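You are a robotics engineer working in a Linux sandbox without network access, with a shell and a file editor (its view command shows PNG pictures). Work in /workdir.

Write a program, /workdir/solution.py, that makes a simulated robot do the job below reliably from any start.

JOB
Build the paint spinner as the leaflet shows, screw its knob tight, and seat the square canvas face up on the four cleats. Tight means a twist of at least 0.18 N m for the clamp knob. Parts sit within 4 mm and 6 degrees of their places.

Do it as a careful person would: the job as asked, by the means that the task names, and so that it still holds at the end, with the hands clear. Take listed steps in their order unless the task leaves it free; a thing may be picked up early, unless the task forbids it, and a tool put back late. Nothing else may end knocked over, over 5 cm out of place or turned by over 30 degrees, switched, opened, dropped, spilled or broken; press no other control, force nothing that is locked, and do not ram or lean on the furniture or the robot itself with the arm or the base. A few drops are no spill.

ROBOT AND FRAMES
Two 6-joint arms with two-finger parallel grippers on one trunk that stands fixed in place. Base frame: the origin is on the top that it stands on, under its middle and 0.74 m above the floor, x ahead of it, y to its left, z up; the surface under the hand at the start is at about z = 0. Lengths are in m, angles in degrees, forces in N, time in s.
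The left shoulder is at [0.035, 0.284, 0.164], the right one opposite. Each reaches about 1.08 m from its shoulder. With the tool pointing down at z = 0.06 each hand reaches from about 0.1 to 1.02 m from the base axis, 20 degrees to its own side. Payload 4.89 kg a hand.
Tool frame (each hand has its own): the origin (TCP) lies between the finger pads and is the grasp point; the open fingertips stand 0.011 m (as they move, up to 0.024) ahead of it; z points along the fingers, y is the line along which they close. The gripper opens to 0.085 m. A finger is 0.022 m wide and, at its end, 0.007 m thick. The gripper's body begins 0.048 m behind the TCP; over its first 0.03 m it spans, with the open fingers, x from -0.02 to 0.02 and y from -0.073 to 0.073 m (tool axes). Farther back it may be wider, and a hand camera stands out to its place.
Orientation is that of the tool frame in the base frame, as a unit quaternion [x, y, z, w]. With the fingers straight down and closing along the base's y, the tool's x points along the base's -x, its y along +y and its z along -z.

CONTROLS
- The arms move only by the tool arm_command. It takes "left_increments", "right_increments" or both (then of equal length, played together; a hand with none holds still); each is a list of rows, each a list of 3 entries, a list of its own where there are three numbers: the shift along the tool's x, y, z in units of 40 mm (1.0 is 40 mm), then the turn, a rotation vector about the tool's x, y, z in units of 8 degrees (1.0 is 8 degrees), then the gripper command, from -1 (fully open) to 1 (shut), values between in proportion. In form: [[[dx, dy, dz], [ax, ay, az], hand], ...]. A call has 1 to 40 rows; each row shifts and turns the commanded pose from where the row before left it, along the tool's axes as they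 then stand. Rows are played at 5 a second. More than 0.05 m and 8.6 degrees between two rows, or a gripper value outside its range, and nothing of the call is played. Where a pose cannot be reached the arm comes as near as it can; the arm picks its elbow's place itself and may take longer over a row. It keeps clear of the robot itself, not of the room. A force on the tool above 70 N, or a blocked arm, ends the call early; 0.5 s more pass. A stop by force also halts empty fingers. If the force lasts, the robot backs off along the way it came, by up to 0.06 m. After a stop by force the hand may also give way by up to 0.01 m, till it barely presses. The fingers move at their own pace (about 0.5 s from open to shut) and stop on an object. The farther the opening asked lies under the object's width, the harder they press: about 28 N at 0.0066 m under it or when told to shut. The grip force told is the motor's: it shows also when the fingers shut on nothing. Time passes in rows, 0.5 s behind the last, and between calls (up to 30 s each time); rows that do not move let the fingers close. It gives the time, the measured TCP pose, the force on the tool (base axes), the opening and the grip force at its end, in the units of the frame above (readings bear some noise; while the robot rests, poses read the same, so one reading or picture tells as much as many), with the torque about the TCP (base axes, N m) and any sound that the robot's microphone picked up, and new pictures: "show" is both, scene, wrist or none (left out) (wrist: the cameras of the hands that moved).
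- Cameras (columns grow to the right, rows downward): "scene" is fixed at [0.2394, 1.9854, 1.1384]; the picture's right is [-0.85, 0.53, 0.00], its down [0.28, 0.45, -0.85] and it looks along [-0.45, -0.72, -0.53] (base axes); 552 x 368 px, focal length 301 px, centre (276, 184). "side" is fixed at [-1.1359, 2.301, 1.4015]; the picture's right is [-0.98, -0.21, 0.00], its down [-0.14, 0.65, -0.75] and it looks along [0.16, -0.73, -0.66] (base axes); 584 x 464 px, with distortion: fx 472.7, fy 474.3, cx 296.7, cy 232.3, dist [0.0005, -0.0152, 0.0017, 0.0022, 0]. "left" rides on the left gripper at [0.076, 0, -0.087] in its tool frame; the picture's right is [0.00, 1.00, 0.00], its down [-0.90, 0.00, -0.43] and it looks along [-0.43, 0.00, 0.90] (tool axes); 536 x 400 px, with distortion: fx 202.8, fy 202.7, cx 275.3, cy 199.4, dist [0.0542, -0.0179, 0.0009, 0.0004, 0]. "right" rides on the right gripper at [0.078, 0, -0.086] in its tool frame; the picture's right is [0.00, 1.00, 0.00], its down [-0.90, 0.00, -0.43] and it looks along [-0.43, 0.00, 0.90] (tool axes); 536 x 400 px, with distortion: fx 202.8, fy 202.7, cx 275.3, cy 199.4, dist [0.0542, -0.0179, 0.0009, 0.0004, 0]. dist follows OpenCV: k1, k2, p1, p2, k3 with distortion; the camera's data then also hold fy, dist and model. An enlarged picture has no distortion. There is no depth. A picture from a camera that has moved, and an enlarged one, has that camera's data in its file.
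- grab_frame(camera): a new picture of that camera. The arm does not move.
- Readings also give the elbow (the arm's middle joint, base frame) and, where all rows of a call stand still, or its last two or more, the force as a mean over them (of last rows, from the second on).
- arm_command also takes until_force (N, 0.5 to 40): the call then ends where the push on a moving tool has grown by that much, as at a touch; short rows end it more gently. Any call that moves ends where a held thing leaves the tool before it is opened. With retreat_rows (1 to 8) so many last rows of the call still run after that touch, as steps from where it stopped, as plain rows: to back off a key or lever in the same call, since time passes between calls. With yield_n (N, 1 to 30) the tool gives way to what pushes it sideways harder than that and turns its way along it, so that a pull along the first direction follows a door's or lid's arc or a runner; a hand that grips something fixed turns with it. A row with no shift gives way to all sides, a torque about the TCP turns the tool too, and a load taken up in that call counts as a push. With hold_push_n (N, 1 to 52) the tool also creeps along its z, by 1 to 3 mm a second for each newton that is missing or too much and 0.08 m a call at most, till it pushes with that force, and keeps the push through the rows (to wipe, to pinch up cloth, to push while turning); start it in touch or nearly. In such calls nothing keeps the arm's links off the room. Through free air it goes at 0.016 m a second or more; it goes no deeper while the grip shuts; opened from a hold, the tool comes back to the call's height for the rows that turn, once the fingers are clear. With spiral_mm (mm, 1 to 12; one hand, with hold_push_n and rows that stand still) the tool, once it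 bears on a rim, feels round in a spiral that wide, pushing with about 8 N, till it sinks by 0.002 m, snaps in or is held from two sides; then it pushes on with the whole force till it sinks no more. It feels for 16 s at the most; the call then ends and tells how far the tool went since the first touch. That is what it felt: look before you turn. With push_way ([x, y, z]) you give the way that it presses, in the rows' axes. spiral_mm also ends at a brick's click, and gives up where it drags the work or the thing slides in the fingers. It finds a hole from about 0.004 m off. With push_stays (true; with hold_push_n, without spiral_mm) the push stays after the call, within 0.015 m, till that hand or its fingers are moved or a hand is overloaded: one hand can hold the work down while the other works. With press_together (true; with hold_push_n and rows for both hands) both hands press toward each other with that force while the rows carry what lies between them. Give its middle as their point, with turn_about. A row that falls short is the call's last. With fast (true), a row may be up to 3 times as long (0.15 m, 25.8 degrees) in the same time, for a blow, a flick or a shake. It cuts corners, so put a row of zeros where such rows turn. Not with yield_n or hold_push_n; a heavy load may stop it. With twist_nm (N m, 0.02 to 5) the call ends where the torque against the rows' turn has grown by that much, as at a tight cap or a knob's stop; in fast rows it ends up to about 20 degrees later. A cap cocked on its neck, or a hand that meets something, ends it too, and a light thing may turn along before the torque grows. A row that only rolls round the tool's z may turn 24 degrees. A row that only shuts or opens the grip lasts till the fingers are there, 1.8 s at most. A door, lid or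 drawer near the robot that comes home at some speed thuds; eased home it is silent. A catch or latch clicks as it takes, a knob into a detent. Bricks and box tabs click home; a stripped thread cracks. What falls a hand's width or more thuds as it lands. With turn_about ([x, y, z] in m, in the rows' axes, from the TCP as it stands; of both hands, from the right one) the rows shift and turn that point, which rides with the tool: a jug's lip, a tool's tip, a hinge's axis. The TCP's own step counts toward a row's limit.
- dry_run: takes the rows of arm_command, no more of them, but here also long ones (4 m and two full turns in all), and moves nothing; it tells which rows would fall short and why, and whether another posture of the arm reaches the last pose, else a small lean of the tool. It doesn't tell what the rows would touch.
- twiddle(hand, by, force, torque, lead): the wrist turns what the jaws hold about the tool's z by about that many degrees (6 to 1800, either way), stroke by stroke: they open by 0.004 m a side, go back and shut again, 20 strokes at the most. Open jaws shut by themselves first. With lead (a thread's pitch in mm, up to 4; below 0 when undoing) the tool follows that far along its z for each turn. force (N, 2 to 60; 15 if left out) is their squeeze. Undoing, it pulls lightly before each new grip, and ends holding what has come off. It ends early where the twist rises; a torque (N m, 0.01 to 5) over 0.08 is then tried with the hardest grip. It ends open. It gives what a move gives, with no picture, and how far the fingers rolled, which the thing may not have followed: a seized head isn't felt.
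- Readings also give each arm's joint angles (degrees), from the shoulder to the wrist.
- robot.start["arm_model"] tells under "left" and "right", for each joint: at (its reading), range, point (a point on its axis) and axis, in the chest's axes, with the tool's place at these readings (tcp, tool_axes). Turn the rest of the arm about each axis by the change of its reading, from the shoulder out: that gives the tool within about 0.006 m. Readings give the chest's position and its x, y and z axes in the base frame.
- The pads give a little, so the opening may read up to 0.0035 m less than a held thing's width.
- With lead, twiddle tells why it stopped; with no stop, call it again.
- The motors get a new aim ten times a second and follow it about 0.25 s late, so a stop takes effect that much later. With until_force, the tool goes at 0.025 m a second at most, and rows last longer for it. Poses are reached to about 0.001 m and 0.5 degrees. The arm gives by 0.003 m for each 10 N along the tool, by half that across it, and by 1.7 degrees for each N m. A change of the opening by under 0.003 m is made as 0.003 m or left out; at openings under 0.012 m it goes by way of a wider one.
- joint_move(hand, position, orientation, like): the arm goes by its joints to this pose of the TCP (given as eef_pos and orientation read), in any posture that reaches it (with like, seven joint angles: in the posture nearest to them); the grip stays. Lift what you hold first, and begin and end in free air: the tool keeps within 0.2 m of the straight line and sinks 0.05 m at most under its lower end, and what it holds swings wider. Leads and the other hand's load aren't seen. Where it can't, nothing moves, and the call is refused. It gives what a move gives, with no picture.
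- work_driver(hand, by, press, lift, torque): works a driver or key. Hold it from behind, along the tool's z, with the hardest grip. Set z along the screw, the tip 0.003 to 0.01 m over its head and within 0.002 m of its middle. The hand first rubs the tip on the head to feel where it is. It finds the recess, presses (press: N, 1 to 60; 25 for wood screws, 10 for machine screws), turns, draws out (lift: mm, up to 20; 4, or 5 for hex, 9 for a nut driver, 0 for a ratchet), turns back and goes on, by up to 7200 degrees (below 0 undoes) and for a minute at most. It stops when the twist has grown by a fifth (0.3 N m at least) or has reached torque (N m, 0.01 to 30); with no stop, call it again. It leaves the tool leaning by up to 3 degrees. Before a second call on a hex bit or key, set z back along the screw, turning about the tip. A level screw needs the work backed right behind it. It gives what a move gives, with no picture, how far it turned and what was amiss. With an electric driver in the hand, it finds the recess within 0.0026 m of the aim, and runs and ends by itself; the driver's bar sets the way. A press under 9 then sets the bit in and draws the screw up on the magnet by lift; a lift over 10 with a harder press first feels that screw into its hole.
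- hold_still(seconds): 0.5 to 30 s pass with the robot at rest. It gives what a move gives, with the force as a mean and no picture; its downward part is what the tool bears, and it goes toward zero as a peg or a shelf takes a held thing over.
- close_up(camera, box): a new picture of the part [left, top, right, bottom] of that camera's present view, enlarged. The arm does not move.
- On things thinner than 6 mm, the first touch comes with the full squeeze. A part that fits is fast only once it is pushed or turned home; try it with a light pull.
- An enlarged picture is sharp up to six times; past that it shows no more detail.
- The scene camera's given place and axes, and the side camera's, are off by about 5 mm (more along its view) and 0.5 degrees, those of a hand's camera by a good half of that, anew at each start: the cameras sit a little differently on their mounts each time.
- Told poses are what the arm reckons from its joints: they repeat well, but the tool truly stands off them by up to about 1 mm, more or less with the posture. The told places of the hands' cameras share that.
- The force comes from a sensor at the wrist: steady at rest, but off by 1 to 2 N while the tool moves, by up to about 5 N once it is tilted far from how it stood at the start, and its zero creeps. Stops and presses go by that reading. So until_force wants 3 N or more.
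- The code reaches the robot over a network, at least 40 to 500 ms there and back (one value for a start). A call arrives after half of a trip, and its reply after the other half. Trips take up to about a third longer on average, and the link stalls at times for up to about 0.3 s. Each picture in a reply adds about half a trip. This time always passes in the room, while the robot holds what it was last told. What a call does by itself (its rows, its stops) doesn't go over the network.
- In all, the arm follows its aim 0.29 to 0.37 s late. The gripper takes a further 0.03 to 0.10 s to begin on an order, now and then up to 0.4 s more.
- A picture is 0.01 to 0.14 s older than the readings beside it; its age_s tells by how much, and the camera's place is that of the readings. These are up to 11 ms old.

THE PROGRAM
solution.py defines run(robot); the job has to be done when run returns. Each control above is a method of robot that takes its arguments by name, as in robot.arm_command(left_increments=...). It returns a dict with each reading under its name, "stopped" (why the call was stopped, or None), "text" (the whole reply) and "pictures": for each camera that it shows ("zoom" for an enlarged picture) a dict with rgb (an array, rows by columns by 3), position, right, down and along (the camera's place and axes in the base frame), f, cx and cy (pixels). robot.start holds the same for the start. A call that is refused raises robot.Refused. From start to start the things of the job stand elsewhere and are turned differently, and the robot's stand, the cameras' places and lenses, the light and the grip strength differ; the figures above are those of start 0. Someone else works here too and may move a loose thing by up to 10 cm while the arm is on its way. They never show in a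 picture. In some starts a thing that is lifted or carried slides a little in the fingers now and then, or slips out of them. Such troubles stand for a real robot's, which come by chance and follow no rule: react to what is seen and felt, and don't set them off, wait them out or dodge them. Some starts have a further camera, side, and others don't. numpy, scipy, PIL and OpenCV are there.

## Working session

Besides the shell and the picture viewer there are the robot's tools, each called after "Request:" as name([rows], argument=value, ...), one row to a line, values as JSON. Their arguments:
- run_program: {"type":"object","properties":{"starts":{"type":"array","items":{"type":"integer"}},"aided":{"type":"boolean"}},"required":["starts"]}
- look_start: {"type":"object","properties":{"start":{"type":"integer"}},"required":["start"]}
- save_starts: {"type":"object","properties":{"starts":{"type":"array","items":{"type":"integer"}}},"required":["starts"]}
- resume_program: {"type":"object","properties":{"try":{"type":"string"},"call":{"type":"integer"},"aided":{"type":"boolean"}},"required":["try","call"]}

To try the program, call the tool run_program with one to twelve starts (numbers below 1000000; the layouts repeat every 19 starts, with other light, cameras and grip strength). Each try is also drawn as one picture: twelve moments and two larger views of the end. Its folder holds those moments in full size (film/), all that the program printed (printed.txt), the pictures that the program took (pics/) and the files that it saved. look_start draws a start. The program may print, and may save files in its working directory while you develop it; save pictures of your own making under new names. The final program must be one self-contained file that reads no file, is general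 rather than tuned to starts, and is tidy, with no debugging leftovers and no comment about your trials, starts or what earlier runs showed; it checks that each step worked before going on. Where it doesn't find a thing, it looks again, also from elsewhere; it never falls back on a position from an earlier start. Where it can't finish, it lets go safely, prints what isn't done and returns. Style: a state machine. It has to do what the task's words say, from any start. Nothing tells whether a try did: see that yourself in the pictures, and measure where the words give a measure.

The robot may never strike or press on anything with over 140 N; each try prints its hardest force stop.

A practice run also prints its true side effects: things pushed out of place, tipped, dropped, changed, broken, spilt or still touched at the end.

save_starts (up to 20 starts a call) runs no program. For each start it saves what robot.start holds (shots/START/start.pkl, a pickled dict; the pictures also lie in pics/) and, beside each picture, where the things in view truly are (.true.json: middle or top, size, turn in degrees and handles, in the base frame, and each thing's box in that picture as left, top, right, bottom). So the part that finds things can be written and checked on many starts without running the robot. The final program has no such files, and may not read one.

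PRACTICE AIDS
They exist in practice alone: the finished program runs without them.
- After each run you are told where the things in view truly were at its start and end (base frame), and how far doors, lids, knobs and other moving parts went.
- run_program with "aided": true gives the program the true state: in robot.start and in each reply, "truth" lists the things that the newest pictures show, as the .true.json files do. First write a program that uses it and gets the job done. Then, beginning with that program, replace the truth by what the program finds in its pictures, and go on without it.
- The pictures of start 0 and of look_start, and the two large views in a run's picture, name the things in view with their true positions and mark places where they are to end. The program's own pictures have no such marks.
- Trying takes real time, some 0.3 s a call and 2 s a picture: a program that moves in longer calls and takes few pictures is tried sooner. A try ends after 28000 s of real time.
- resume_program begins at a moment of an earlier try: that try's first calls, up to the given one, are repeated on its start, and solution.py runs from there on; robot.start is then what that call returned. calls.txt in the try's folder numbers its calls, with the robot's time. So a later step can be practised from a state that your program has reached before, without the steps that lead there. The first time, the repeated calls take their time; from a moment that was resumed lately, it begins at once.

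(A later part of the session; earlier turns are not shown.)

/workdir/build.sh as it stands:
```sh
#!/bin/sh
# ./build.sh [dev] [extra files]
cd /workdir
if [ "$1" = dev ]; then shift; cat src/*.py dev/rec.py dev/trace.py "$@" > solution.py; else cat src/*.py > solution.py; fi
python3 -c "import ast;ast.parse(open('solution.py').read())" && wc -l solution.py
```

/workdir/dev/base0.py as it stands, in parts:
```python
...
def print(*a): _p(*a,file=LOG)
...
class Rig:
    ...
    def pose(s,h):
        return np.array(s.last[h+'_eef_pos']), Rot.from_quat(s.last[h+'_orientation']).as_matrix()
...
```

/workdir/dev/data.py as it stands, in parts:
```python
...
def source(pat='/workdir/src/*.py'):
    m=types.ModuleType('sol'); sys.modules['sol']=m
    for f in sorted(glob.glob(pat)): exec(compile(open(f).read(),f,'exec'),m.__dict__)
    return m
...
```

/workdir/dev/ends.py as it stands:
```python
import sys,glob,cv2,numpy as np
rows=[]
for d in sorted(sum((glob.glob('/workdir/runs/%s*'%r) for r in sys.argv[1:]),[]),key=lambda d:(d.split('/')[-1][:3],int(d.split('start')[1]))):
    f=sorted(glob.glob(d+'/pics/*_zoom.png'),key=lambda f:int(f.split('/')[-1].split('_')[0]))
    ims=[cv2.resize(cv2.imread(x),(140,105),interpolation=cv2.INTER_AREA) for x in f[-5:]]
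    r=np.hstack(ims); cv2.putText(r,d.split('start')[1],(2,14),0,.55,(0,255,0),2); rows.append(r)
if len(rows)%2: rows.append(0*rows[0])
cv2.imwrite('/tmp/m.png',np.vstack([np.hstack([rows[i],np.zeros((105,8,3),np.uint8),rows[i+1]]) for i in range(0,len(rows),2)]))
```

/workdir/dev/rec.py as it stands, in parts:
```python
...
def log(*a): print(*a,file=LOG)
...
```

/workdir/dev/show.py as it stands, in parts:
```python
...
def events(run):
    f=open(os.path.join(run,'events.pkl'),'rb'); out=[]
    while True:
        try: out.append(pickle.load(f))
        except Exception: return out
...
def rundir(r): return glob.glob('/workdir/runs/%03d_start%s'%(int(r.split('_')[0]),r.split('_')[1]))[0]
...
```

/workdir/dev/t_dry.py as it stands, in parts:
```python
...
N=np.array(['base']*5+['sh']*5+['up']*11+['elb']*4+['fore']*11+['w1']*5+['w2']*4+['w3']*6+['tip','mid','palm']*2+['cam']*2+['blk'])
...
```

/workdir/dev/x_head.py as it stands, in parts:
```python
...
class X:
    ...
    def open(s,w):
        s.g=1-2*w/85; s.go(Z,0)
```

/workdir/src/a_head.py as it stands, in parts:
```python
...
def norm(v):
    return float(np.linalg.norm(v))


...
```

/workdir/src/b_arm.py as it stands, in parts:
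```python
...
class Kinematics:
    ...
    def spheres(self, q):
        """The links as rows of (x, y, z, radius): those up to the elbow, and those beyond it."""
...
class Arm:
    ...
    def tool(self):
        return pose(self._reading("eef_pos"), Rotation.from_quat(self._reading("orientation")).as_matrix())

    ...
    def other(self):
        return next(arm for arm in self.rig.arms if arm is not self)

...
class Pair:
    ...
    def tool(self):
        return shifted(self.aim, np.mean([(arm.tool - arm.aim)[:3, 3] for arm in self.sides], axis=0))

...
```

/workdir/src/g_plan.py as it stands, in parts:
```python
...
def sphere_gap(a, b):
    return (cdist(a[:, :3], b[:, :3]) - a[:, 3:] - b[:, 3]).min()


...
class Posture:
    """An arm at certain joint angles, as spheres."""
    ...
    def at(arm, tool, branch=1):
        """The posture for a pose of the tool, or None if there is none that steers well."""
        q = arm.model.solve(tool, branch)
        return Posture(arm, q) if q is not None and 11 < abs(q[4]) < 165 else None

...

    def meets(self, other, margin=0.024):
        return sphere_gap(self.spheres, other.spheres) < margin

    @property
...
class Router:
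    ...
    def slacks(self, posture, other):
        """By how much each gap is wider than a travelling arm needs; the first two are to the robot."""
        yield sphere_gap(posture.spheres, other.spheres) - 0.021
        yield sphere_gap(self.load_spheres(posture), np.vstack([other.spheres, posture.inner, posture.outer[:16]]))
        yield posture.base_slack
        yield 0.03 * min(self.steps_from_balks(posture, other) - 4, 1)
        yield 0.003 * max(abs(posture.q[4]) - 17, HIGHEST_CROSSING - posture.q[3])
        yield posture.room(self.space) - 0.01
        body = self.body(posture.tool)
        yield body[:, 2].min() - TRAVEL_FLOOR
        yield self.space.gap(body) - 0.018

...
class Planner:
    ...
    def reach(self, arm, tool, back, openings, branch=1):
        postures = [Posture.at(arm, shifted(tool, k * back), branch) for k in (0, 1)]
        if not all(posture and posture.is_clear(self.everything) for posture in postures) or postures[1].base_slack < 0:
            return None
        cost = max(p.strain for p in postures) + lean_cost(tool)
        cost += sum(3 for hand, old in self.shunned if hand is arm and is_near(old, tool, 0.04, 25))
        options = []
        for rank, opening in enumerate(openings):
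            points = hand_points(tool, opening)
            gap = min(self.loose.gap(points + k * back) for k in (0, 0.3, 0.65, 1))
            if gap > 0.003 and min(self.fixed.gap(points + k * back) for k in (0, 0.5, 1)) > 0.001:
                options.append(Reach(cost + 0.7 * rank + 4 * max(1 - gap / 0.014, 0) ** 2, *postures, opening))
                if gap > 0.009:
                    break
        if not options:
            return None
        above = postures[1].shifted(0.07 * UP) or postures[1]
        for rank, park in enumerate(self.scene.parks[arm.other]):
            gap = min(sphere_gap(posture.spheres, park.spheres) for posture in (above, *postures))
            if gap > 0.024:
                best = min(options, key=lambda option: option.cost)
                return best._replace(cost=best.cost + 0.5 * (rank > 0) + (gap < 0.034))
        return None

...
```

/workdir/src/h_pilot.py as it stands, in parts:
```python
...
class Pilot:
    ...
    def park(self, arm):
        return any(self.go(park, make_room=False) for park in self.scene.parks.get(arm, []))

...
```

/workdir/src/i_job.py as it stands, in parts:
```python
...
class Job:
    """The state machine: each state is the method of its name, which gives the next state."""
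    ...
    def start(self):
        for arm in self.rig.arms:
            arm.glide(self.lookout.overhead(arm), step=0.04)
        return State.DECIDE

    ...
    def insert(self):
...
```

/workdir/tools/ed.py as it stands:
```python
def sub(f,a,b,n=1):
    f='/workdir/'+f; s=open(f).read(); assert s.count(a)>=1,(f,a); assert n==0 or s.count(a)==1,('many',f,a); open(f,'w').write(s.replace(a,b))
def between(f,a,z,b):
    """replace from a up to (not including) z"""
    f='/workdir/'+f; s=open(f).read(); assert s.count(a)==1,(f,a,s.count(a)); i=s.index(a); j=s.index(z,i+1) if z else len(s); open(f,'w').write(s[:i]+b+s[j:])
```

```bash
cd /workdir; export OMP_NUM_THREADS=1 OPENBLAS_NUM_THREADS=1; ./build.sh; cat > dev/t_balk.py <<'E'
import sys,re; sys.path.insert(0,'/workdir/dev')
from show import *
S=source()
def names(p): return ['base']*5+['sh']*5+['upper']*11+['elb']*4+['fore']*11+['w1']*5+['w2']*4+['w3']*6+['hand']*9
for run in ('082_92','100_130','105_149','105_168','107_147'):
    d=rundir(run); E=[e for e in events(d) if 'call' in e]
    class R0: start=pickle.load(open(d+'/start.pkl' if run!='107_147' else rundir('105_147')+'/start.pkl','rb'))
    job=S.Job(R0)
    for l in open(d+'/log.txt'):
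        m=re.match(r'\s+#(\d+) arm_com (\w+) \{\} (\[.*?\]).*meet the other',l)
        if not m: continue
        n=int(m[1]); arm=getattr(job.rig,m[2]); pos=np.array(eval(m[3])); e=[e for e in E if e['call']>=n][0]; A=e['before']['arms']
        o=S.Posture(arm.other,A[arm.other.name]['q']); p0=S.Posture(arm,A[arm.name]['q']); p=S.Posture.at(arm,S.pose(pos,p0.tool[:3,:3])) or p0
        D=S.cdist(p.spheres[:,:3],o.spheres[:,:3])-p.spheres[:,3:]-o.spheres[:,3]; N=names(p); best={}
        for i,j in zip(*np.nonzero(D<.07)): best[N[i],N[j]]=min(best.get((N[i],N[j]),1),D[i,j])
        print(run,n,arm.name,'back %.0f'%(S.norm(p0.tool[:3,3]-pos)*1e3),p.q.round(),o.q.round(),[(k,round(v*1e3)) for k,v in sorted(best.items(),key=lambda x:x[1])[:4]])
E
python3 dev/t_balk.py; cat dev/t_dry.py | head -40
```

```text
2711 solution.py
082_92 374 right back 62 [ 68.  13.  88.  64. 115.  80.] [-76. -22.  80.  58.  90. -15.] [(('w3', 'upper'), 0), (('w3', 'elb'), 12), (('w2', 'upper'), 20), (('w2', 'elb'), 34)]
100_130 50 right back 85 [ 66.   8. 103. 108.  92. -70.] [-74. -22.  80.  58.  90. -14.] [(('w3', 'elb'), 37), (('w3', 'upper'), 43), (('w2', 'upper'), 54), (('w2', 'elb'), 56)]
100_130 472 right back 22 [ 64.   6.  96.  92. 117.  78.] [-75. -18.  50.  32.  90. -15.] [(('w3', 'elb'), 37), (('w3', 'upper'), 51), (('w2', 'elb'), 53), (('w2', 'upper'), 65)]
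105_149 387 right back 20 [ 65.   8.  95.  90. 118.  84.] [-74. -18.  50.  32.  90. -15.] [(('w3', 'elb'), 31), (('w3', 'upper'), 43), (('w2', 'elb'), 48), (('w2', 'upper'), 57)]
105_168 409 right back 22 [ 65.   8.  94.  90. 118.  84.] [-75. -18.  50.  32.  90. -15.] [(('w3', 'elb'), 30), (('w3', 'upper'), 42), (('w2', 'elb'), 48), (('w2', 'upper'), 56)]
105_168 420 right back 57 [ 71.  10.  94.  79. 137. 121.] [-75. -18.  50.  32.  90. -15.] [(('w3', 'elb'), 53), (('w3', 'upper'), 53), (('w2', 'upper'), 62)]
105_168 422 right back 7 [ 76.  16.  90.  76. 135. 128.] [-75. -18.  50.  32.  90. -15.] [(('w3', 'elb'), 54), (('w3', 'upper'), 56), (('w2', 'upper'), 59)]
105_168 425 right back 6 [ 75.  15.  89.  76. 135. 127.] [-75. -22.  80.  58.  90. -16.] [(('w3', 'elb'), 25), (('w3', 'upper'), 32), (('w2', 'upper'), 34), (('w2', 'elb'), 45)]
107_147 771 right back 72 [ 60.  23.  82.  95. 106. 122.] [-74. -18.  50.  32.  90. -15.] [(('w3', 'upper'), 26), (('w3', 'elb'), 35), (('w2', 'upper'), 36), (('hand', 'upper'), 52)]
import sys,re; sys.path.insert(0,'dev')
from show import *
S=source(); from scipy.spatial.distance import cdist
class R0: start=pickle.load(open('runs/028_start9/start.pkl','rb'))
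rig=S.Rig(R0)
N=np.array(['base']*5+['sh']*5+['up']*11+['elb']*4+['fore']*11+['w1']*5+['w2']*4+['w3']*6+['tip','mid','palm']*2+['cam']*2+['blk'])
def seg(P,a,b):
    t=np.clip((P-a)@(b-a)/((b-a)@(b-a)),0,1); return np.linalg.norm(P-a-t[:,None]*(b-a),axis=1)
def caps(arm,q):
    inw,elb,wr,link,al=arm.model._chain(q); b=arm.model.base; u=S.unit(elb-b)
    return {'base':(b-0.1*S.UP,b+0.02*S.UP,0.06),'sh':(b+0.038*inw,b+0.158*inw,0.06),'up':(b+.138*inw,b+.138*inw+0.4*u,0.05)}
rows=[]
for name,w,oq,Q,text in pickle.load(open('runs/028_start9/dry.pkl','rb')):
    m=re.search(r'\(row (\d+): the arm would meet the other arm; short by ([\d.]+) m',text)
    a=getattr(rig,name); O=S.Posture(a.other,oq)
    if not m:
        if 'short' in text: continue
        k=len(Q)-1
    else:
        k0=k=int(m[1])-1; sh=float(m[2])
        if sh>0.008: continue
        while k>0 and S.norm(a.model.forward(Q[k])[:3,3]-a.model.forward(Q[k0])[:3,3])<sh-0.0007: k-=1
    p=S.Posture(a,Q[k]); s,b=p.spheres,O.spheres; d=cdist(s[:,:3],b[:,:3])-s[:,3:]-b[:,3]; i,j=np.unravel_index(d.argmin(),d.shape)
    H=S.hand_points(p.tool,w); g=min(((seg(H,x,y)-r).min(),n,(seg(H,x,y)).argmin()) for n,(x,y,r) in caps(a.other,oq).items())
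    rows.append((bool(m),N[i],N[j],round(d.min()*1e3),g[1],round(g[0]*1e3),(S.apply(S.inverse(p.tool),H[g[2]])*1e3).round().astype(int).tolist(),round(H[g[2],2]*1e3)))
from collections import defaultdict
G=defaultdict(list)
for r in rows: G[(r[0],r[1],r[4])].append((r[3],r[5]))
for k in sorted(G): print(k,len(G[k]),'sphere',np.percentile([x[0] for x in G[k]],[0,50,100]),'points',sorted(x[1] for x in G[k]))
for r in sorted(rows,key=lambda r:-r[5])[:30]:
    if r[1] not in('w1','w2','w3','fore'): print(r)
```

```bash
cd /workdir; export OMP_NUM_THREADS=1 OPENBLAS_NUM_THREADS=1; rm -rf keep/src_v5; cp -r src keep/src_v5; (time python3 dev/sim.py 19-58) 2>&1 | tail -40
```

```text
19 ok t651 cpu19 ['canvas APPROACH: there is no free way to the spinner for both hands', 'under saw 4 in 47 s'] 
20 ok t646 cpu23 ['pinch knob'] 
21 ok t599 cpu16 ['flip'] 
23 ok t601 cpu12 ['under saw 4 in 46 s'] 
29 ok t664 cpu33 ['detour cleat'] 
37 ok t632 cpu16 ['pinch hub'] 
40 ok t600 cpu13 ['under saw 4 in 47 s'] 
42 ok t625 cpu18 ['canvas APPROACH: there is no free way to the spinner for both hands'] 
48 ok t649 cpu20 ['hidden cleat', 'pinch cleat'] 
55 ok t608 cpu16 ['under saw 4 in 45 s'] 
57 ok t618 cpu13 ['flip'] 
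58 ok t672 cpu28 ['pinch cleat'] 
clean 28 of 40 time,cpu [606.7857  14.4643]

real	5m43.986s
user	10m55.971s
sys	0m0.209s
```

```bash
cd /workdir; export OMP_NUM_THREADS=1 OPENBLAS_NUM_THREADS=1; PYTHONPATH=tools python3 - <<'E'
from ed import sub
sub('src/g_plan.py','''    def meets(self, other, margin=0.024):
        return sphere_gap(self.spheres, other.spheres) < margin
''','''    def slack_to(self, other):
        """By how much the arms are farther apart than the robot insists on; a wrist must shun an elbow most."""
        wrists = min(sphere_gap(a.outer[-6:], b.inner[-8:]) for a, b in ((self, other), (other, self)))
        return min(sphere_gap(self.spheres, other.spheres) - 0.021, wrists - 0.045)

    def meets(self, other):
        return self.slack_to(other) < 0.003
''')
sub('src/g_plan.py','''        yield sphere_gap(posture.spheres, other.spheres) - 0.021
''','''        yield posture.slack_to(other)
''')
sub('src/g_plan.py','''            gap = min(sphere_gap(posture.spheres, park.spheres) for posture in (above, *postures))
            if gap > 0.024:
                best = min(options, key=lambda option: option.cost)
                return best._replace(cost=best.cost + 0.5 * (rank > 0) + (gap < 0.034))
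''','''            slack = min(posture.slack_to(park) for posture in (above, *postures))
            if slack > 0.003:
                best = min(options, key=lambda option: option.cost)
                return best._replace(cost=best.cost + 0.5 * (rank > 0) + (slack < 0.013))
''')
E
grep -n "\.meets(" src/*.py; ./build.sh; (time python3 dev/sim.py 0-58) 2>&1 | tail -40
```

```text
src/g_plan.py:454:                free = [worker for worker in workers if not helper.hover.meets(worker.hover)]
src/g_plan.py:465:        return postures if fit and not postures[0].meets(postures[1]) else None
2716 solution.py
0 ok t649 cpu18 ['detour cleat'] 
5 ok t635 cpu14 ['detour cleat'] 
9 ok t610 cpu30 ['canvas CARRY: there is no free way to the spinner for both hands'] 
10 ok t603 cpu15 ['detour cleat'] 
14 ok t653 cpu26 ['canvas APPROACH: there is no free way to the spinner for both hands x2'] 
19 ok t649 cpu19 ['canvas APPROACH: there is no free way to the spinner for both hands', 'under saw 4 in 45 s'] 
20 ok t666 cpu22 ['pinch knob'] 
21 ok t582 cpu15 ['flip'] 
23 ok t610 cpu12 ['under saw 4 in 54 s'] 
29 ok t674 cpu38 ['detour cleat', 'canvas APPROACH: there is no free way to the spinner for both hands'] 
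37 ok t633 cpu16 ['pinch hub'] 
40 ok t600 cpu12 ['under saw 4 in 46 s'] 
42 ok t630 cpu19 ['canvas APPROACH: there is no free way to the spinner for both hands'] 
48 ok t662 cpu19 ['hidden cleat', 'pinch cleat'] 
55 ok t610 cpu14 ['under saw 4 in 46 s'] 
57 ok t608 cpu12 ['flip'] 
58 ok t685 cpu31 ['pinch cleat'] 
clean 42 of 59 time,cpu [606.7619  14.7857]

real	8m31.242s
user	16m25.975s
sys	0m0.243s
```

```bash
cd /workdir; awk 'length>120' solution.py; ./build.sh dev
```

```text
2806 solution.py
```

Request:
run_program(starts=[170,171,172,173,174,175,176,177,178,179,180,181])

```text
start 170: the program ran to its end; ended at 927 s after 412 calls; force stops 0; side effects: none; picture: runs/109_start170/film.png
truly, at the start (base frame, m): spinner foot middle [0.321, -0.091, 0.037], turned 13.0 degrees; spinner hub middle [0.26, 0.135, 0.039], turned -27.0 degrees; lower arm middle [0.32, 0.297, 0.015], turned -126.0 degrees; upper arm middle [0.449, 0.286, 0.015], turned 101.0 degrees; brass washer middle [0.245, -0.215, 0.019], turned -90.0 degrees; canvas cleat middle [0.482, -0.088, 0.033], turned -36.0 degrees; canvas cleat middle [0.432, -0.394, 0.033], turned -89.0 degrees; canvas cleat middle [0.485, -0.349, 0.033], turned 27.0 degrees; canvas cleat middle [0.385, -0.421, 0.033], turned -61.0 degrees; square canvas middle [0.44, -0.285, 0.085], turned -90.0 degrees; spinner leaflet middle [0.63, -0.035, 0.133], turned -90.0 degrees; spinner board middle [0.355, -0.035, 0.017], turned -90.0 degrees
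truly, at the end (base frame, m): spinner foot middle [0.321, -0.091, 0.037], turned 13.0 degrees; thrust bearing middle [0.321, -0.09, 0.038], turned -178.0 degrees; spinner hub middle [0.321, -0.091, 0.073], turned -155.0 degrees; lower arm middle [0.321, -0.091, 0.081], turned 115.0 degrees; upper arm middle [0.321, -0.091, 0.081], turned -153.0 degrees; canvas cleat middle [0.382, -0.06, 0.1], turned 74.0 degrees; canvas cleat middle [0.291, -0.029, 0.1], turned -127.0 degrees; canvas cleat middle [0.35, -0.154, 0.1], turned -36.0 degrees; square canvas middle [0.319, -0.091, 0.122], turned -19.0 degrees
APPROACH: the lower arm lies otherwise than it seemed to
GRASP: the lower arm slipped out of the fingers
The spinner is built, its knob is tight and the canvas is seated.

start 171: the program ran to its end; ended at 924 s after 395 calls; force stops 0; side effects: none; picture: runs/109_start171/film.png
truly, at the start (base frame, m): spinner foot middle [0.404, -0.049, 0.037], turned 136.0 degrees; spinner hub middle [0.239, 0.3, 0.039], turned 38.0 degrees; lower arm middle [0.484, 0.207, 0.015], turned -96.0 degrees; upper arm middle [0.405, 0.23, 0.015], turned -90.0 degrees; canvas cleat middle [0.491, -0.198, 0.033], turned 113.0 degrees; square canvas middle [0.44, -0.285, 0.085], turned -90.0 degrees; spinner leaflet middle [0.63, -0.035, 0.133], turned -90.0 degrees; mailer leaflet middle [0.624, 0.485, 0.133], turned -90.0 degrees; spinner board middle [0.355, -0.035, 0.017], turned -90.0 degrees
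truly, at the end (base frame, m): spinner foot middle [0.404, -0.049, 0.037], turned 136.0 degrees; thrust bearing middle [0.404, -0.048, 0.038], turned 23.0 degrees; spinner hub middle [0.404, -0.049, 0.073], turned 64.0 degrees; lower arm middle [0.405, -0.049, 0.081], turned -25.0 degrees; upper arm middle [0.404, -0.05, 0.081], turned -116.0 degrees; canvas cleat middle [0.468, -0.079, 0.1], turned -154.0 degrees; square canvas middle [0.405, -0.05, 0.122], turned 20.0 degrees
The spinner is built, its knob is tight and the canvas is seated.

start 172: the program ran to its end; ended at 893 s after 384 calls; force stops 0; side effects: none; picture: runs/109_start172/film.png
truly, at the start (base frame, m): spinner foot middle [0.379, -0.049, 0.037], turned 92.0 degrees; thrust bearing middle [0.308, -0.15, 0.014], turned 74.0 degrees; spinner hub middle [0.207, -0.002, 0.039], turned -85.0 degrees; lower arm middle [0.344, 0.205, 0.015], turned 91.0 degrees; upper arm middle [0.429, 0.235, 0.015], turned -105.0 degrees; brass washer middle [0.245, -0.215, 0.019], turned -90.0 degrees; canvas cleat middle [0.401, -0.191, 0.033], turned 167.0 degrees; canvas cleat middle [0.318, -0.419, 0.033], turned -146.0 degrees; canvas cleat middle [0.457, -0.387, 0.033], turned 89.0 degrees; canvas cleat middle [0.403, -0.261, 0.033], turned 82.0 degrees; square canvas middle [0.44, -0.285, 0.085], turned -90.0 degrees; clamp knob middle [0.098, -0.03, 0.008], turned -107.0 degrees; spinner leaflet middle [0.633, -0.065, 0.133], turned -90.0 degrees; spinner board middle [0.355, -0.035, 0.017], turned -90.0 degrees; mailer leaflet middle [0.624, 0.485, 0.133], turned -90.0 degrees
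truly, at the end (base frame, m): spinner foot middle [0.379, -0.049, 0.037], turned 92.0 degrees; thrust bearing middle [0.379, -0.048, 0.038], turned 68.0 degrees; spinner hub middle [0.379, -0.048, 0.073], turned 146.0 degrees; lower arm middle [0.379, -0.048, 0.081], turned 146.0 degrees; upper arm middle [0.379, -0.049, 0.081], turned -123.0 degrees; canvas cleat middle [0.437, -0.087, 0.1], turned -122.0 degrees; canvas cleat middle [0.341, -0.107, 0.1], turned 50.0 degrees; square canvas middle [0.379, -0.049, 0.122], turned 12.0 degrees; clamp knob middle [0.379, -0.048, 0.099], turned 136.0 degrees
The spinner is built, its knob is tight and the canvas is seated.

start 173: the program ran to its end; ended at 875 s after 372 calls; force stops 0; side effects: none; picture: runs/109_start173/film.png
truly, at the start (base frame, m): spinner foot middle [0.37, 0.057, 0.037], turned 77.0 degrees; thrust bearing middle [0.301, 0.206, 0.014], turned -159.0 degrees; spinner hub middle [0.2, 0.135, 0.039], turned -60.0 degrees; lower arm middle [0.321, 0.392, 0.015], turned -89.0 degrees; upper arm middle [0.417, 0.415, 0.015], turned -72.0 degrees; canvas cleat middle [0.325, -0.105, 0.034], turned -90.0 degrees; canvas cleat middle [0.5, -0.167, 0.033], turned 87.0 degrees; canvas cleat middle [0.424, -0.307, 0.033], turned -85.0 degrees; canvas cleat middle [0.399, -0.229, 0.033], turned 13.0 degrees; square canvas middle [0.44, -0.185, 0.085], turned -90.0 degrees; spinner leaflet middle [0.63, 0.065, 0.133], turned -90.0 degrees; mailer leaflet middle [0.624, 0.585, 0.133], turned -90.0 degrees; spinner board middle [0.355, 0.065, 0.017], turned -90.0 degrees
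truly, at the end (base frame, m): spinner foot middle [0.37, 0.057, 0.037], turned 77.0 degrees; thrust bearing middle [0.37, 0.057, 0.038], turned -168.0 degrees; spinner hub middle [0.37, 0.057, 0.073], turned -52.0 degrees; lower arm middle [0.37, 0.057, 0.081], turned -52.0 degrees; upper arm middle [0.37, 0.057, 0.081], turned 39.0 degrees; canvas cleat middle [0.327, 0.111, 0.1], turned -7.0 degrees; canvas cleat middle [0.424, 0.101, 0.1], turned -38.0 degrees; square canvas middle [0.371, 0.057, 0.122], turned 174.0 degrees
The spinner is built, its knob is tight and the canvas is seated.

start 174: the program ran to its end; ended at 901 s after 381 calls; force stops 0; side effects: none; picture: runs/109_start174/film.png
truly, at the start (base frame, m): spinner foot middle [0.358, 0.081, 0.037], turned 131.0 degrees; spinner hub middle [0.172, 0.28, 0.039], turned 143.0 degrees; lower arm middle [0.275, 0.314, 0.015], turned -85.0 degrees; upper arm middle [0.419, 0.318, 0.015], turned 93.0 degrees; canvas cleat middle [0.41, -0.118, 0.033], turned -117.0 degrees; canvas cleat middle [0.434, -0.222, 0.033], turned 54.0 degrees; square canvas middle [0.39, -0.235, 0.085], turned -90.0 degrees; spinner leaflet middle [0.585, -0.007, 0.133], turned -91.0 degrees; spinner board middle [0.305, 0.015, 0.017], turned -90.0 degrees; mailer leaflet middle [0.574, 0.535, 0.133], turned -90.0 degrees
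truly, at the end (base frame, m): spinner foot middle [0.358, 0.081, 0.037], turned 131.0 degrees; thrust bearing middle [0.358, 0.082, 0.038], turned -74.0 degrees; spinner hub middle [0.358, 0.082, 0.073], turned 145.0 degrees; lower arm middle [0.358, 0.081, 0.081], turned -35.0 degrees; upper arm middle [0.358, 0.081, 0.081], turned -124.0 degrees; canvas cleat middle [0.396, 0.138, 0.1], turned -86.0 degrees; canvas cleat middle [0.301, 0.12, 0.1], turned 129.0 degrees; square canvas middle [0.358, 0.081, 0.122], turned -169.0 degrees
The spinner is built, its knob is tight and the canvas is seated.

start 175: the program ran to its end; ended at 1007 s after 453 calls; force stops 0; side effects: none; picture: runs/109_start175/film.png
truly, at the start (base frame, m): spinner foot middle [0.32, 0.065, 0.037], turned -90.0 degrees; spinner hub middle [0.204, 0.37, 0.039], turned -35.0 degrees; lower arm middle [0.346, 0.432, 0.015], turned 75.0 degrees; upper arm middle [0.445, 0.376, 0.015], turned -86.0 degrees; canvas cleat middle [0.461, 0.167, 0.033], turned -105.0 degrees; canvas cleat middle [0.402, -0.254, 0.033], turned 4.0 degrees; canvas cleat middle [0.494, -0.184, 0.033], turned -19.0 degrees; canvas cleat middle [0.375, -0.308, 0.033], turned 175.0 degrees; square canvas middle [0.44, -0.185, 0.085], turned -90.0 degrees; spinner leaflet middle [0.63, 0.065, 0.133], turned -90.0 degrees; spinner board middle [0.355, 0.065, 0.017], turned -90.0 degrees; mailer leaflet middle [0.624, 0.585, 0.133], turned -90.0 degrees
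truly, at the end (base frame, m): spinner foot middle [0.32, 0.065, 0.037], turned -90.0 degrees; thrust bearing middle [0.32, 0.065, 0.038], turned -64.0 degrees; spinner hub middle [0.32, 0.065, 0.073], turned 64.0 degrees; lower arm middle [0.32, 0.065, 0.081], turned -26.0 degrees; upper arm middle [0.32, 0.064, 0.081], turned 65.0 degrees; canvas cleat middle [0.35, 0.127, 0.1], turned 171.0 degrees; canvas cleat middle [0.29, 0.001, 0.1], turned -20.0 degrees; canvas cleat middle [0.382, 0.034, 0.1], turned -100.0 degrees; canvas cleat middle [0.258, 0.095, 0.1], turned -138.0 degrees; square canvas middle [0.321, 0.065, 0.122], turned -160.0 degrees; spinner board middle [0.355, 0.065, 0.017], turned -90.0 degrees
CARRY: the left arm was stopped on its way
CARRY: the upper arm slipped out of the fingers
The spinner is built, its knob is tight and the canvas is seated.

start 176: the program ran to its end; ended at 987 s after 388 calls; force stops 0; side effects: none; picture: runs/109_start176/film.png
truly, at the start (base frame, m): spinner foot middle [0.271, -0.031, 0.037], turned 163.0 degrees; spinner hub middle [0.073, 0.1, 0.03], turned 37.0 degrees; lower arm middle [0.295, 0.28, 0.015], turned -90.0 degrees; upper arm middle [0.355, 0.28, 0.015], turned -90.0 degrees; canvas cleat middle [0.403, 0.008, 0.033], turned 45.0 degrees; canvas cleat middle [0.465, -0.274, 0.033], turned -21.0 degrees; canvas cleat middle [0.312, -0.303, 0.021], turned 45.0 degrees; square canvas middle [0.39, -0.235, 0.085], turned -90.0 degrees; clamp knob middle [0.084, -0.063, 0.008], turned 151.0 degrees; spinner leaflet middle [0.58, 0.015, 0.133], turned -90.0 degrees; spinner board middle [0.305, 0.015, 0.017], turned -90.0 degrees; mailer leaflet middle [0.574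, 0.535, 0.133], turned -90.0 degrees
truly, at the end (base frame, m): spinner foot middle [0.271, -0.031, 0.037], turned 163.0 degrees; thrust bearing middle [0.271, -0.03, 0.038], turned 88.0 degrees; spinner hub middle [0.271, -0.031, 0.073], turned 170.0 degrees; lower arm middle [0.271, -0.031, 0.081], turned 170.0 degrees; upper arm middle [0.271, -0.031, 0.081], turned -99.0 degrees; canvas cleat middle [0.339, -0.043, 0.1], turned 28.0 degrees; canvas cleat middle [0.282, 0.037, 0.1], turned 106.0 degrees; square canvas middle [0.271, -0.031, 0.122], turned -145.0 degrees; clamp knob middle [0.271, -0.031, 0.099], turned -55.0 degrees
The spinner is built, its knob is tight and the canvas is seated.

start 177: the program ran to its end; ended at 967 s after 384 calls; force stops 0; side effects: none; picture: runs/109_start177/film.png
truly, at the start (base frame, m): spinner foot middle [0.425, 0.055, 0.037], turned -18.0 degrees; spinner hub middle [0.194, 0.356, 0.039], turned -55.0 degrees; lower arm middle [0.335, 0.329, 0.015], turned -90.0 degrees; upper arm middle [0.41, 0.39, 0.015], turned -89.0 degrees; canvas cleat middle [0.384, -0.148, 0.033], turned 106.0 degrees; canvas cleat middle [0.388, -0.195, 0.033], turned 80.0 degrees; canvas cleat middle [0.408, -0.318, 0.033], turned 14.0 degrees; canvas cleat middle [0.336, -0.238, 0.033], turned -156.0 degrees; square canvas middle [0.43, -0.186, 0.085], turned -90.0 degrees; spinner leaflet middle [0.635, 0.043, 0.133], turned -89.0 degrees; spinner board middle [0.345, 0.064, 0.017], turned -90.0 degrees
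truly, at the end (base frame, m): spinner foot middle [0.425, 0.055, 0.037], turned -18.0 degrees; thrust bearing middle [0.425, 0.056, 0.038], turned -21.0 degrees; spinner hub middle [0.425, 0.055, 0.073], turned -45.0 degrees; lower arm middle [0.425, 0.055, 0.081], turned -134.0 degrees; upper arm middle [0.425, 0.055, 0.081], turned -44.0 degrees; canvas cleat middle [0.475, 0.007, 0.1], turned 165.0 degrees; canvas cleat middle [0.474, 0.105, 0.1], turned 35.0 degrees; square canvas middle [0.427, 0.055, 0.122], turned 1.0 degrees
The spinner is built, its knob is tight and the canvas is seated.

start 178: the program ran to its end; ended at 915 s after 380 calls; force stops 0; side effects: none; picture: runs/109_start178/film.png
truly, at the start (base frame, m): spinner foot middle [0.27, 0.015, 0.037], turned -90.0 degrees; spinner hub middle [0.156, 0.205, 0.039], turned -168.0 degrees; lower arm middle [0.295, 0.28, 0.015], turned -90.0 degrees; upper arm middle [0.38, 0.264, 0.015], turned 101.0 degrees; canvas cleat middle [0.398, 0.038, 0.033], turned 103.0 degrees; canvas cleat middle [0.465, -0.29, 0.033], turned -68.0 degrees; canvas cleat middle [0.321, -0.241, 0.033], turned -100.0 degrees; square canvas middle [0.39, -0.235, 0.085], turned -90.0 degrees; spinner leaflet middle [0.585, -0.008, 0.133], turned -90.0 degrees; mailer leaflet middle [0.574, 0.535, 0.133], turned -90.0 degrees; spinner board middle [0.305, 0.015, 0.017], turned -90.0 degrees
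truly, at the end (base frame, m): spinner foot middle [0.27, 0.015, 0.037], turned -90.0 degrees; thrust bearing middle [0.27, 0.015, 0.038], turned -129.0 degrees; spinner hub middle [0.27, 0.015, 0.073], turned -130.0 degrees; lower arm middle [0.27, 0.015, 0.081], turned -41.0 degrees; upper arm middle [0.269, 0.015, 0.081], turned -129.0 degrees; canvas cleat middle [0.313, 0.069, 0.1], turned -51.0 degrees; canvas cleat middle [0.226, -0.039, 0.1], turned -108.0 degrees; square canvas middle [0.27, 0.015, 0.122], turned -174.0 degrees
APPROACH: the bearing is not where it was
The spinner is built, its knob is tight and the canvas is seated.

start 179: the program ran to its end; ended at 893 s after 377 calls; force stops 0; side effects: none; picture: runs/109_start179/film.png
truly, at the start (base frame, m): spinner foot middle [0.329, 0.129, 0.037], turned 126.0 degrees; thrust bearing middle [0.07, 0.247, 0.005], turned 118.0 degrees; spinner hub middle [0.193, 0.395, 0.039], turned 105.0 degrees; lower arm middle [0.321, 0.394, 0.015], turned -88.0 degrees; upper arm middle [0.405, 0.417, 0.015], turned -73.0 degrees; brass washer middle [0.245, -0.115, 0.019], turned -90.0 degrees; canvas cleat middle [0.476, 0.164, 0.033], turned 105.0 degrees; canvas cleat middle [0.375, -0.27, 0.033], turned -16.0 degrees; canvas cleat middle [0.415, -0.319, 0.033], turned 149.0 degrees; canvas cleat middle [0.361, -0.325, 0.033], turned 116.0 degrees; square canvas middle [0.44, -0.185, 0.085], turned -90.0 degrees; clamp knob middle [0.125, 0.096, 0.008], turned -44.0 degrees; spinner leaflet middle [0.63, 0.065, 0.133], turned -90.0 degrees; mailer leaflet middle [0.624, 0.585, 0.133], turned -90.0 degrees; spinner board middle [0.355, 0.065, 0.017], turned -90.0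 degrees
truly, at the end (base frame, m): spinner foot middle [0.329, 0.129, 0.037], turned 126.0 degrees; thrust bearing middle [0.329, 0.13, 0.038], turned 105.0 degrees; spinner hub middle [0.329, 0.129, 0.073], turned 53.0 degrees; lower arm middle [0.329, 0.129, 0.081], turned -36.0 degrees; upper arm middle [0.329, 0.129, 0.081], turned 52.0 degrees; brass washer middle [0.329, 0.129, 0.089], turned -174.0 degrees; canvas cleat middle [0.371, 0.183, 0.1], turned 173.0 degrees; canvas cleat middle [0.384, 0.088, 0.1], turned 141.0 degrees; canvas cleat middle [0.273, 0.171, 0.1], turned -95.0 degrees; canvas cleat middle [0.287, 0.074, 0.1], turned 61.0 degrees; square canvas middle [0.328, 0.129, 0.122], turned -172.0 degrees; clamp knob middle [0.329, 0.129, 0.099], turned -45.0 degrees
The spinner is built, its knob is tight and the canvas is seated.

start 180: the program ran to its end; ended at 896 s after 400 calls; force stops 0; side effects: none; picture: runs/109_start180/film.png
truly, at the start (base frame, m): spinner foot middle [0.402, 0.075, 0.037], turned -179.0 degrees; thrust bearing middle [0.174, 0.421, 0.014], turned -111.0 degrees; spinner hub middle [0.203, 0.095, 0.039], turned -47.0 degrees; lower arm middle [0.295, 0.33, 0.015], turned -90.0 degrees; upper arm middle [0.393, 0.343, 0.015], turned 107.0 degrees; canvas cleat middle [0.311, -0.34, 0.033], turned 146.0 degrees; canvas cleat middle [0.324, -0.292, 0.033], turned -167.0 degrees; square canvas middle [0.39, -0.185, 0.085], turned -90.0 degrees; clamp knob middle [0.106, 0.086, 0.008], turned 102.0 degrees; spinner leaflet middle [0.585, 0.057, 0.133], turned -90.0 degrees; mailer leaflet middle [0.574, 0.585, 0.133], turned -90.0 degrees; spinner board middle [0.305, 0.065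, 0.017], turned -90.0 degrees
truly, at the end (base frame, m): spinner foot middle [0.402, 0.075, 0.037], turned -179.0 degrees; thrust bearing middle [0.402, 0.075, 0.038], turned -116.0 degrees; spinner hub middle [0.402, 0.075, 0.073], turned -95.0 degrees; lower arm middle [0.402, 0.075, 0.081], turned 175.0 degrees; upper arm middle [0.402, 0.075, 0.081], turned 86.0 degrees; canvas cleat middle [0.333, 0.082, 0.1], turned -128.0 degrees; canvas cleat middle [0.471, 0.069, 0.1], turned 128.0 degrees; canvas cleat middle [0.406, 0.145, 0.1], turned -83.0 degrees; square canvas middle [0.402, 0.076, 0.122], turned 130.0 degrees; clamp knob middle [0.402, 0.075, 0.099], turned -103.0 degrees
APPROACH: the washer is not where it was
The spinner is built, its knob is tight and the canvas is seated.

start 181: the program ran to its end; ended at 885 s after 383 calls; force stops 0; side effects: none; picture: runs/109_start181/film.png
truly, at the start (base frame, m): spinner foot middle [0.416, -0.014, 0.037], turned 122.0 degrees; spinner hub middle [0.192, 0.343, 0.039], turned 116.0 degrees; lower arm middle [0.337, 0.341, 0.015], turned -103.0 degrees; upper arm middle [0.437, 0.332, 0.015], turned -105.0 degrees; canvas cleat middle [0.383, -0.17, 0.033], turned -154.0 degrees; canvas cleat middle [0.498, -0.258, 0.033], turned 177.0 degrees; square canvas middle [0.44, -0.235, 0.085], turned -90.0 degrees; spinner leaflet middle [0.63, 0.015, 0.133], turned -90.0 degrees; mailer leaflet middle [0.624, 0.535, 0.133], turned -90.0 degrees
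truly, at the end (base frame, m): spinner foot middle [0.416, -0.014, 0.037], turned 122.0 degrees; thrust bearing middle [0.416, -0.014, 0.038], turned -64.0 degrees; spinner hub middle [0.416, -0.014, 0.073], turned 42.0 degrees; lower arm middle [0.415, -0.014, 0.081], turned -137.0 degrees; upper arm middle [0.415, -0.013, 0.081], turned -47.0 degrees; canvas cleat middle [0.368, 0.037, 0.1], turned -107.0 degrees; canvas cleat middle [0.467, 0.033, 0.1], turned 148.0 degrees; square canvas middle [0.416, -0.014, 0.122], turned 178.0 degrees
The spinner is built, its knob is tight and the canvas is seated.
```

```bash
cd /workdir; rm -rf keep/src_v5; cp -r src keep/src_v5; grep -n -B8 -A14 "TROUBLE carry" runs/109_start175/log.txt | cut -c1-260 | head -70; python3 dev/ends.py 109; grep -h "thud\|leant" runs/109_*/log.txt | cut -c1-200
```

```text
25-APPROACH hub #70 t127 cpu23
26-    inspect v26 sh 0.76 True hub [203.8 370.6  38.6] t0 y55 
27-GRASP hub #74 t141 cpu23
28-  #76 arm_com left {'until_force': 5} [0.2069, 0.3699, 0.0473] F [0.7, 1.5, 1.0] w 0.0763  
29-  #78 arm_com left {'until_force': 12} [0.2291, 0.3578, 0.1156] F [0.3, 1.3, -0.8] w 0.0577  
30-CARRY hub #78 t152 cpu23
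31-    gauge v27 sh 0.75  hub [226.2 359.8 106.5] t0 y54 d [-0.3 -1.2  0.4] r [ 0.1 -0.1  0.6] w 57.7
32-  #80 arm_com left {} [0.3506, 0.1166, 0.1615] F [-0.5, -0.9, 0.0] w 0.0325 stopped in row 32 (left hand): the held thing left the tool; the commanded pose is now the measured one ['heard: thud']
33:TROUBLE carry the left arm was stopped on its way
34-RECOVER hub #80 t160 cpu24
35-  #81 hold_st right {'seconds': 1.0} [0.3644, -0.4129, 0.5247] F [0.0, 0.3, 0.3] w 0.0397  
36-AUDIT hub #81 t161 cpu24
37-    locate v28 sh 0.83  foot [320.8  65.1  37. ] t0 y150 
38-    is_seated v29 sh 0.07 False hub None 
39-SURVEY hub #85 t170 cpu24
40-     [('hub', ([350, 353, 38], 87)), ('lower arm', ([342, 434, 15], 0)), ('upper arm', ([446, 377, 15], 0)), ('washer', ([246, -115, 19], 0)), ('knob', ([207, 42, 17], 0)), ('cleat', ([376, -308, 33], 0)), ('cleat', ([403, -254, 33], 0)), ('cleat', ([495, -
41-PLAN hub #106 t202 cpu39
42-    plan left  cost 3.9+2.6 lean 49/40 w 58 [-24.  14. 125.  91.  79.  29.] [  14.    6.  131.  117.   54. -122.]
43-APPROACH hub #106 t202 cpu40
44-    inspect v38 sh 0.71 True hub [349.  351.6  37.6] t89 y138 
45-GRASP hub #109 t221 cpu41
46-  #111 arm_com left {'until_force': 5} [0.3547, 0.3586, 0.0454] F [3.6, 0.6, 1.9] w 0.0763  
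47-  #113 arm_com left {'until_force': 12} [0.4088, 0.4008, 0.104] F [3.5, -0.2, 1.0] w 0.0577  
--
75-APPROACH upper arm #147 t292 cpu43
76-    inspect v50 sh 0.72 True upper arm [445.2 376.4  15. ] t0 y94 
77-GRASP upper arm #150 t299 cpu44
78-  #153 arm_com left {'until_force': 5} [0.4467, 0.3332, 0.0334] F [0.3, -0.1, 0.3] w 0.0403  
79-  #155 arm_com left {'until_force': 12} [0.447, 0.3326, 0.0747] F [0.0, 0.0, -0.5] w 0.022  
80-CARRY upper arm #155 t308 cpu44
81-    gauge v51 sh 0.78  upper arm [445.  375.8  55.6] t0 y93 d [-0.1 -0.6  0.6] r [ 0.1 -0.5  0.1] w 22.0
82-  #157 arm_com left {} [0.4212, 0.2974, 0.115] F [0.3, 0.1, 0.4] w 0.0 stopped in row 6 (left hand): the held thing left the tool; the commanded pose is now the measured one 
83:TROUBLE carry the upper arm slipped out of the fingers
84-RECOVER upper arm #157 t310 cpu44
85-  #158 hold_st right {'seconds': 1.0} [0.4199, -0.3798, 0.3603] F [-0.3, 0.7, 0.6] w 0.0853  
86-AUDIT upper arm #158 t312 cpu44
87-    locate v52 sh 0.76  hub [321.3  65.5  72.8] t0 y155 
88-    is_seated v53 sh 0.10 False upper arm None 
89-SURVEY upper arm #161 t316 cpu44
90-     [('upper arm', ([429, 360, 15], 0)), ('washer', ([246, -115, 19], 0)), ('knob', ([207, 42, 17], 0)), ('cleat', ([376, -308, 33], 0)), ('cleat', ([403, -254, 33], 0)), ('cleat', ([495, -184, 33], 0)), ('cleat', ([462, 167, 33], 0)), ('canvas', ([441, -1
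91-PLAN upper arm #182 t349 cpu52
92-    plan left  cost 0.2+0.1 lean 0/0 w 22 [ -5.   4. 139. 143.  90.  93.] [ 30.  -1. 130. 129.  90. -85.]
93-APPROACH upper arm #182 t349 cpu52
94-    inspect v62 sh 0.72 True upper arm [428.7 360.8  15.1] t0 y97 
95-GRASP upper arm #185 t362 cpu52
96-  #188 arm_com left {'until_force': 5} [0.4347, 0.3174, 0.0345] F [0.0, 0.1, 0.9] w 0.0403  
97-  #190 arm_com left {'until_force': 12} [0.4341, 0.3176, 0.0746] F [0.1, 0.1, -0.3] w 0.022  
  #80 arm_com left {} [0.3506, 0.1166, 0.1615] F [-0.5, -0.9, 0.0] w 0.0325 stopped in row 32 (left hand): the held thing left the tool; the commanded pose is now the measured one ['heard: thud']
```

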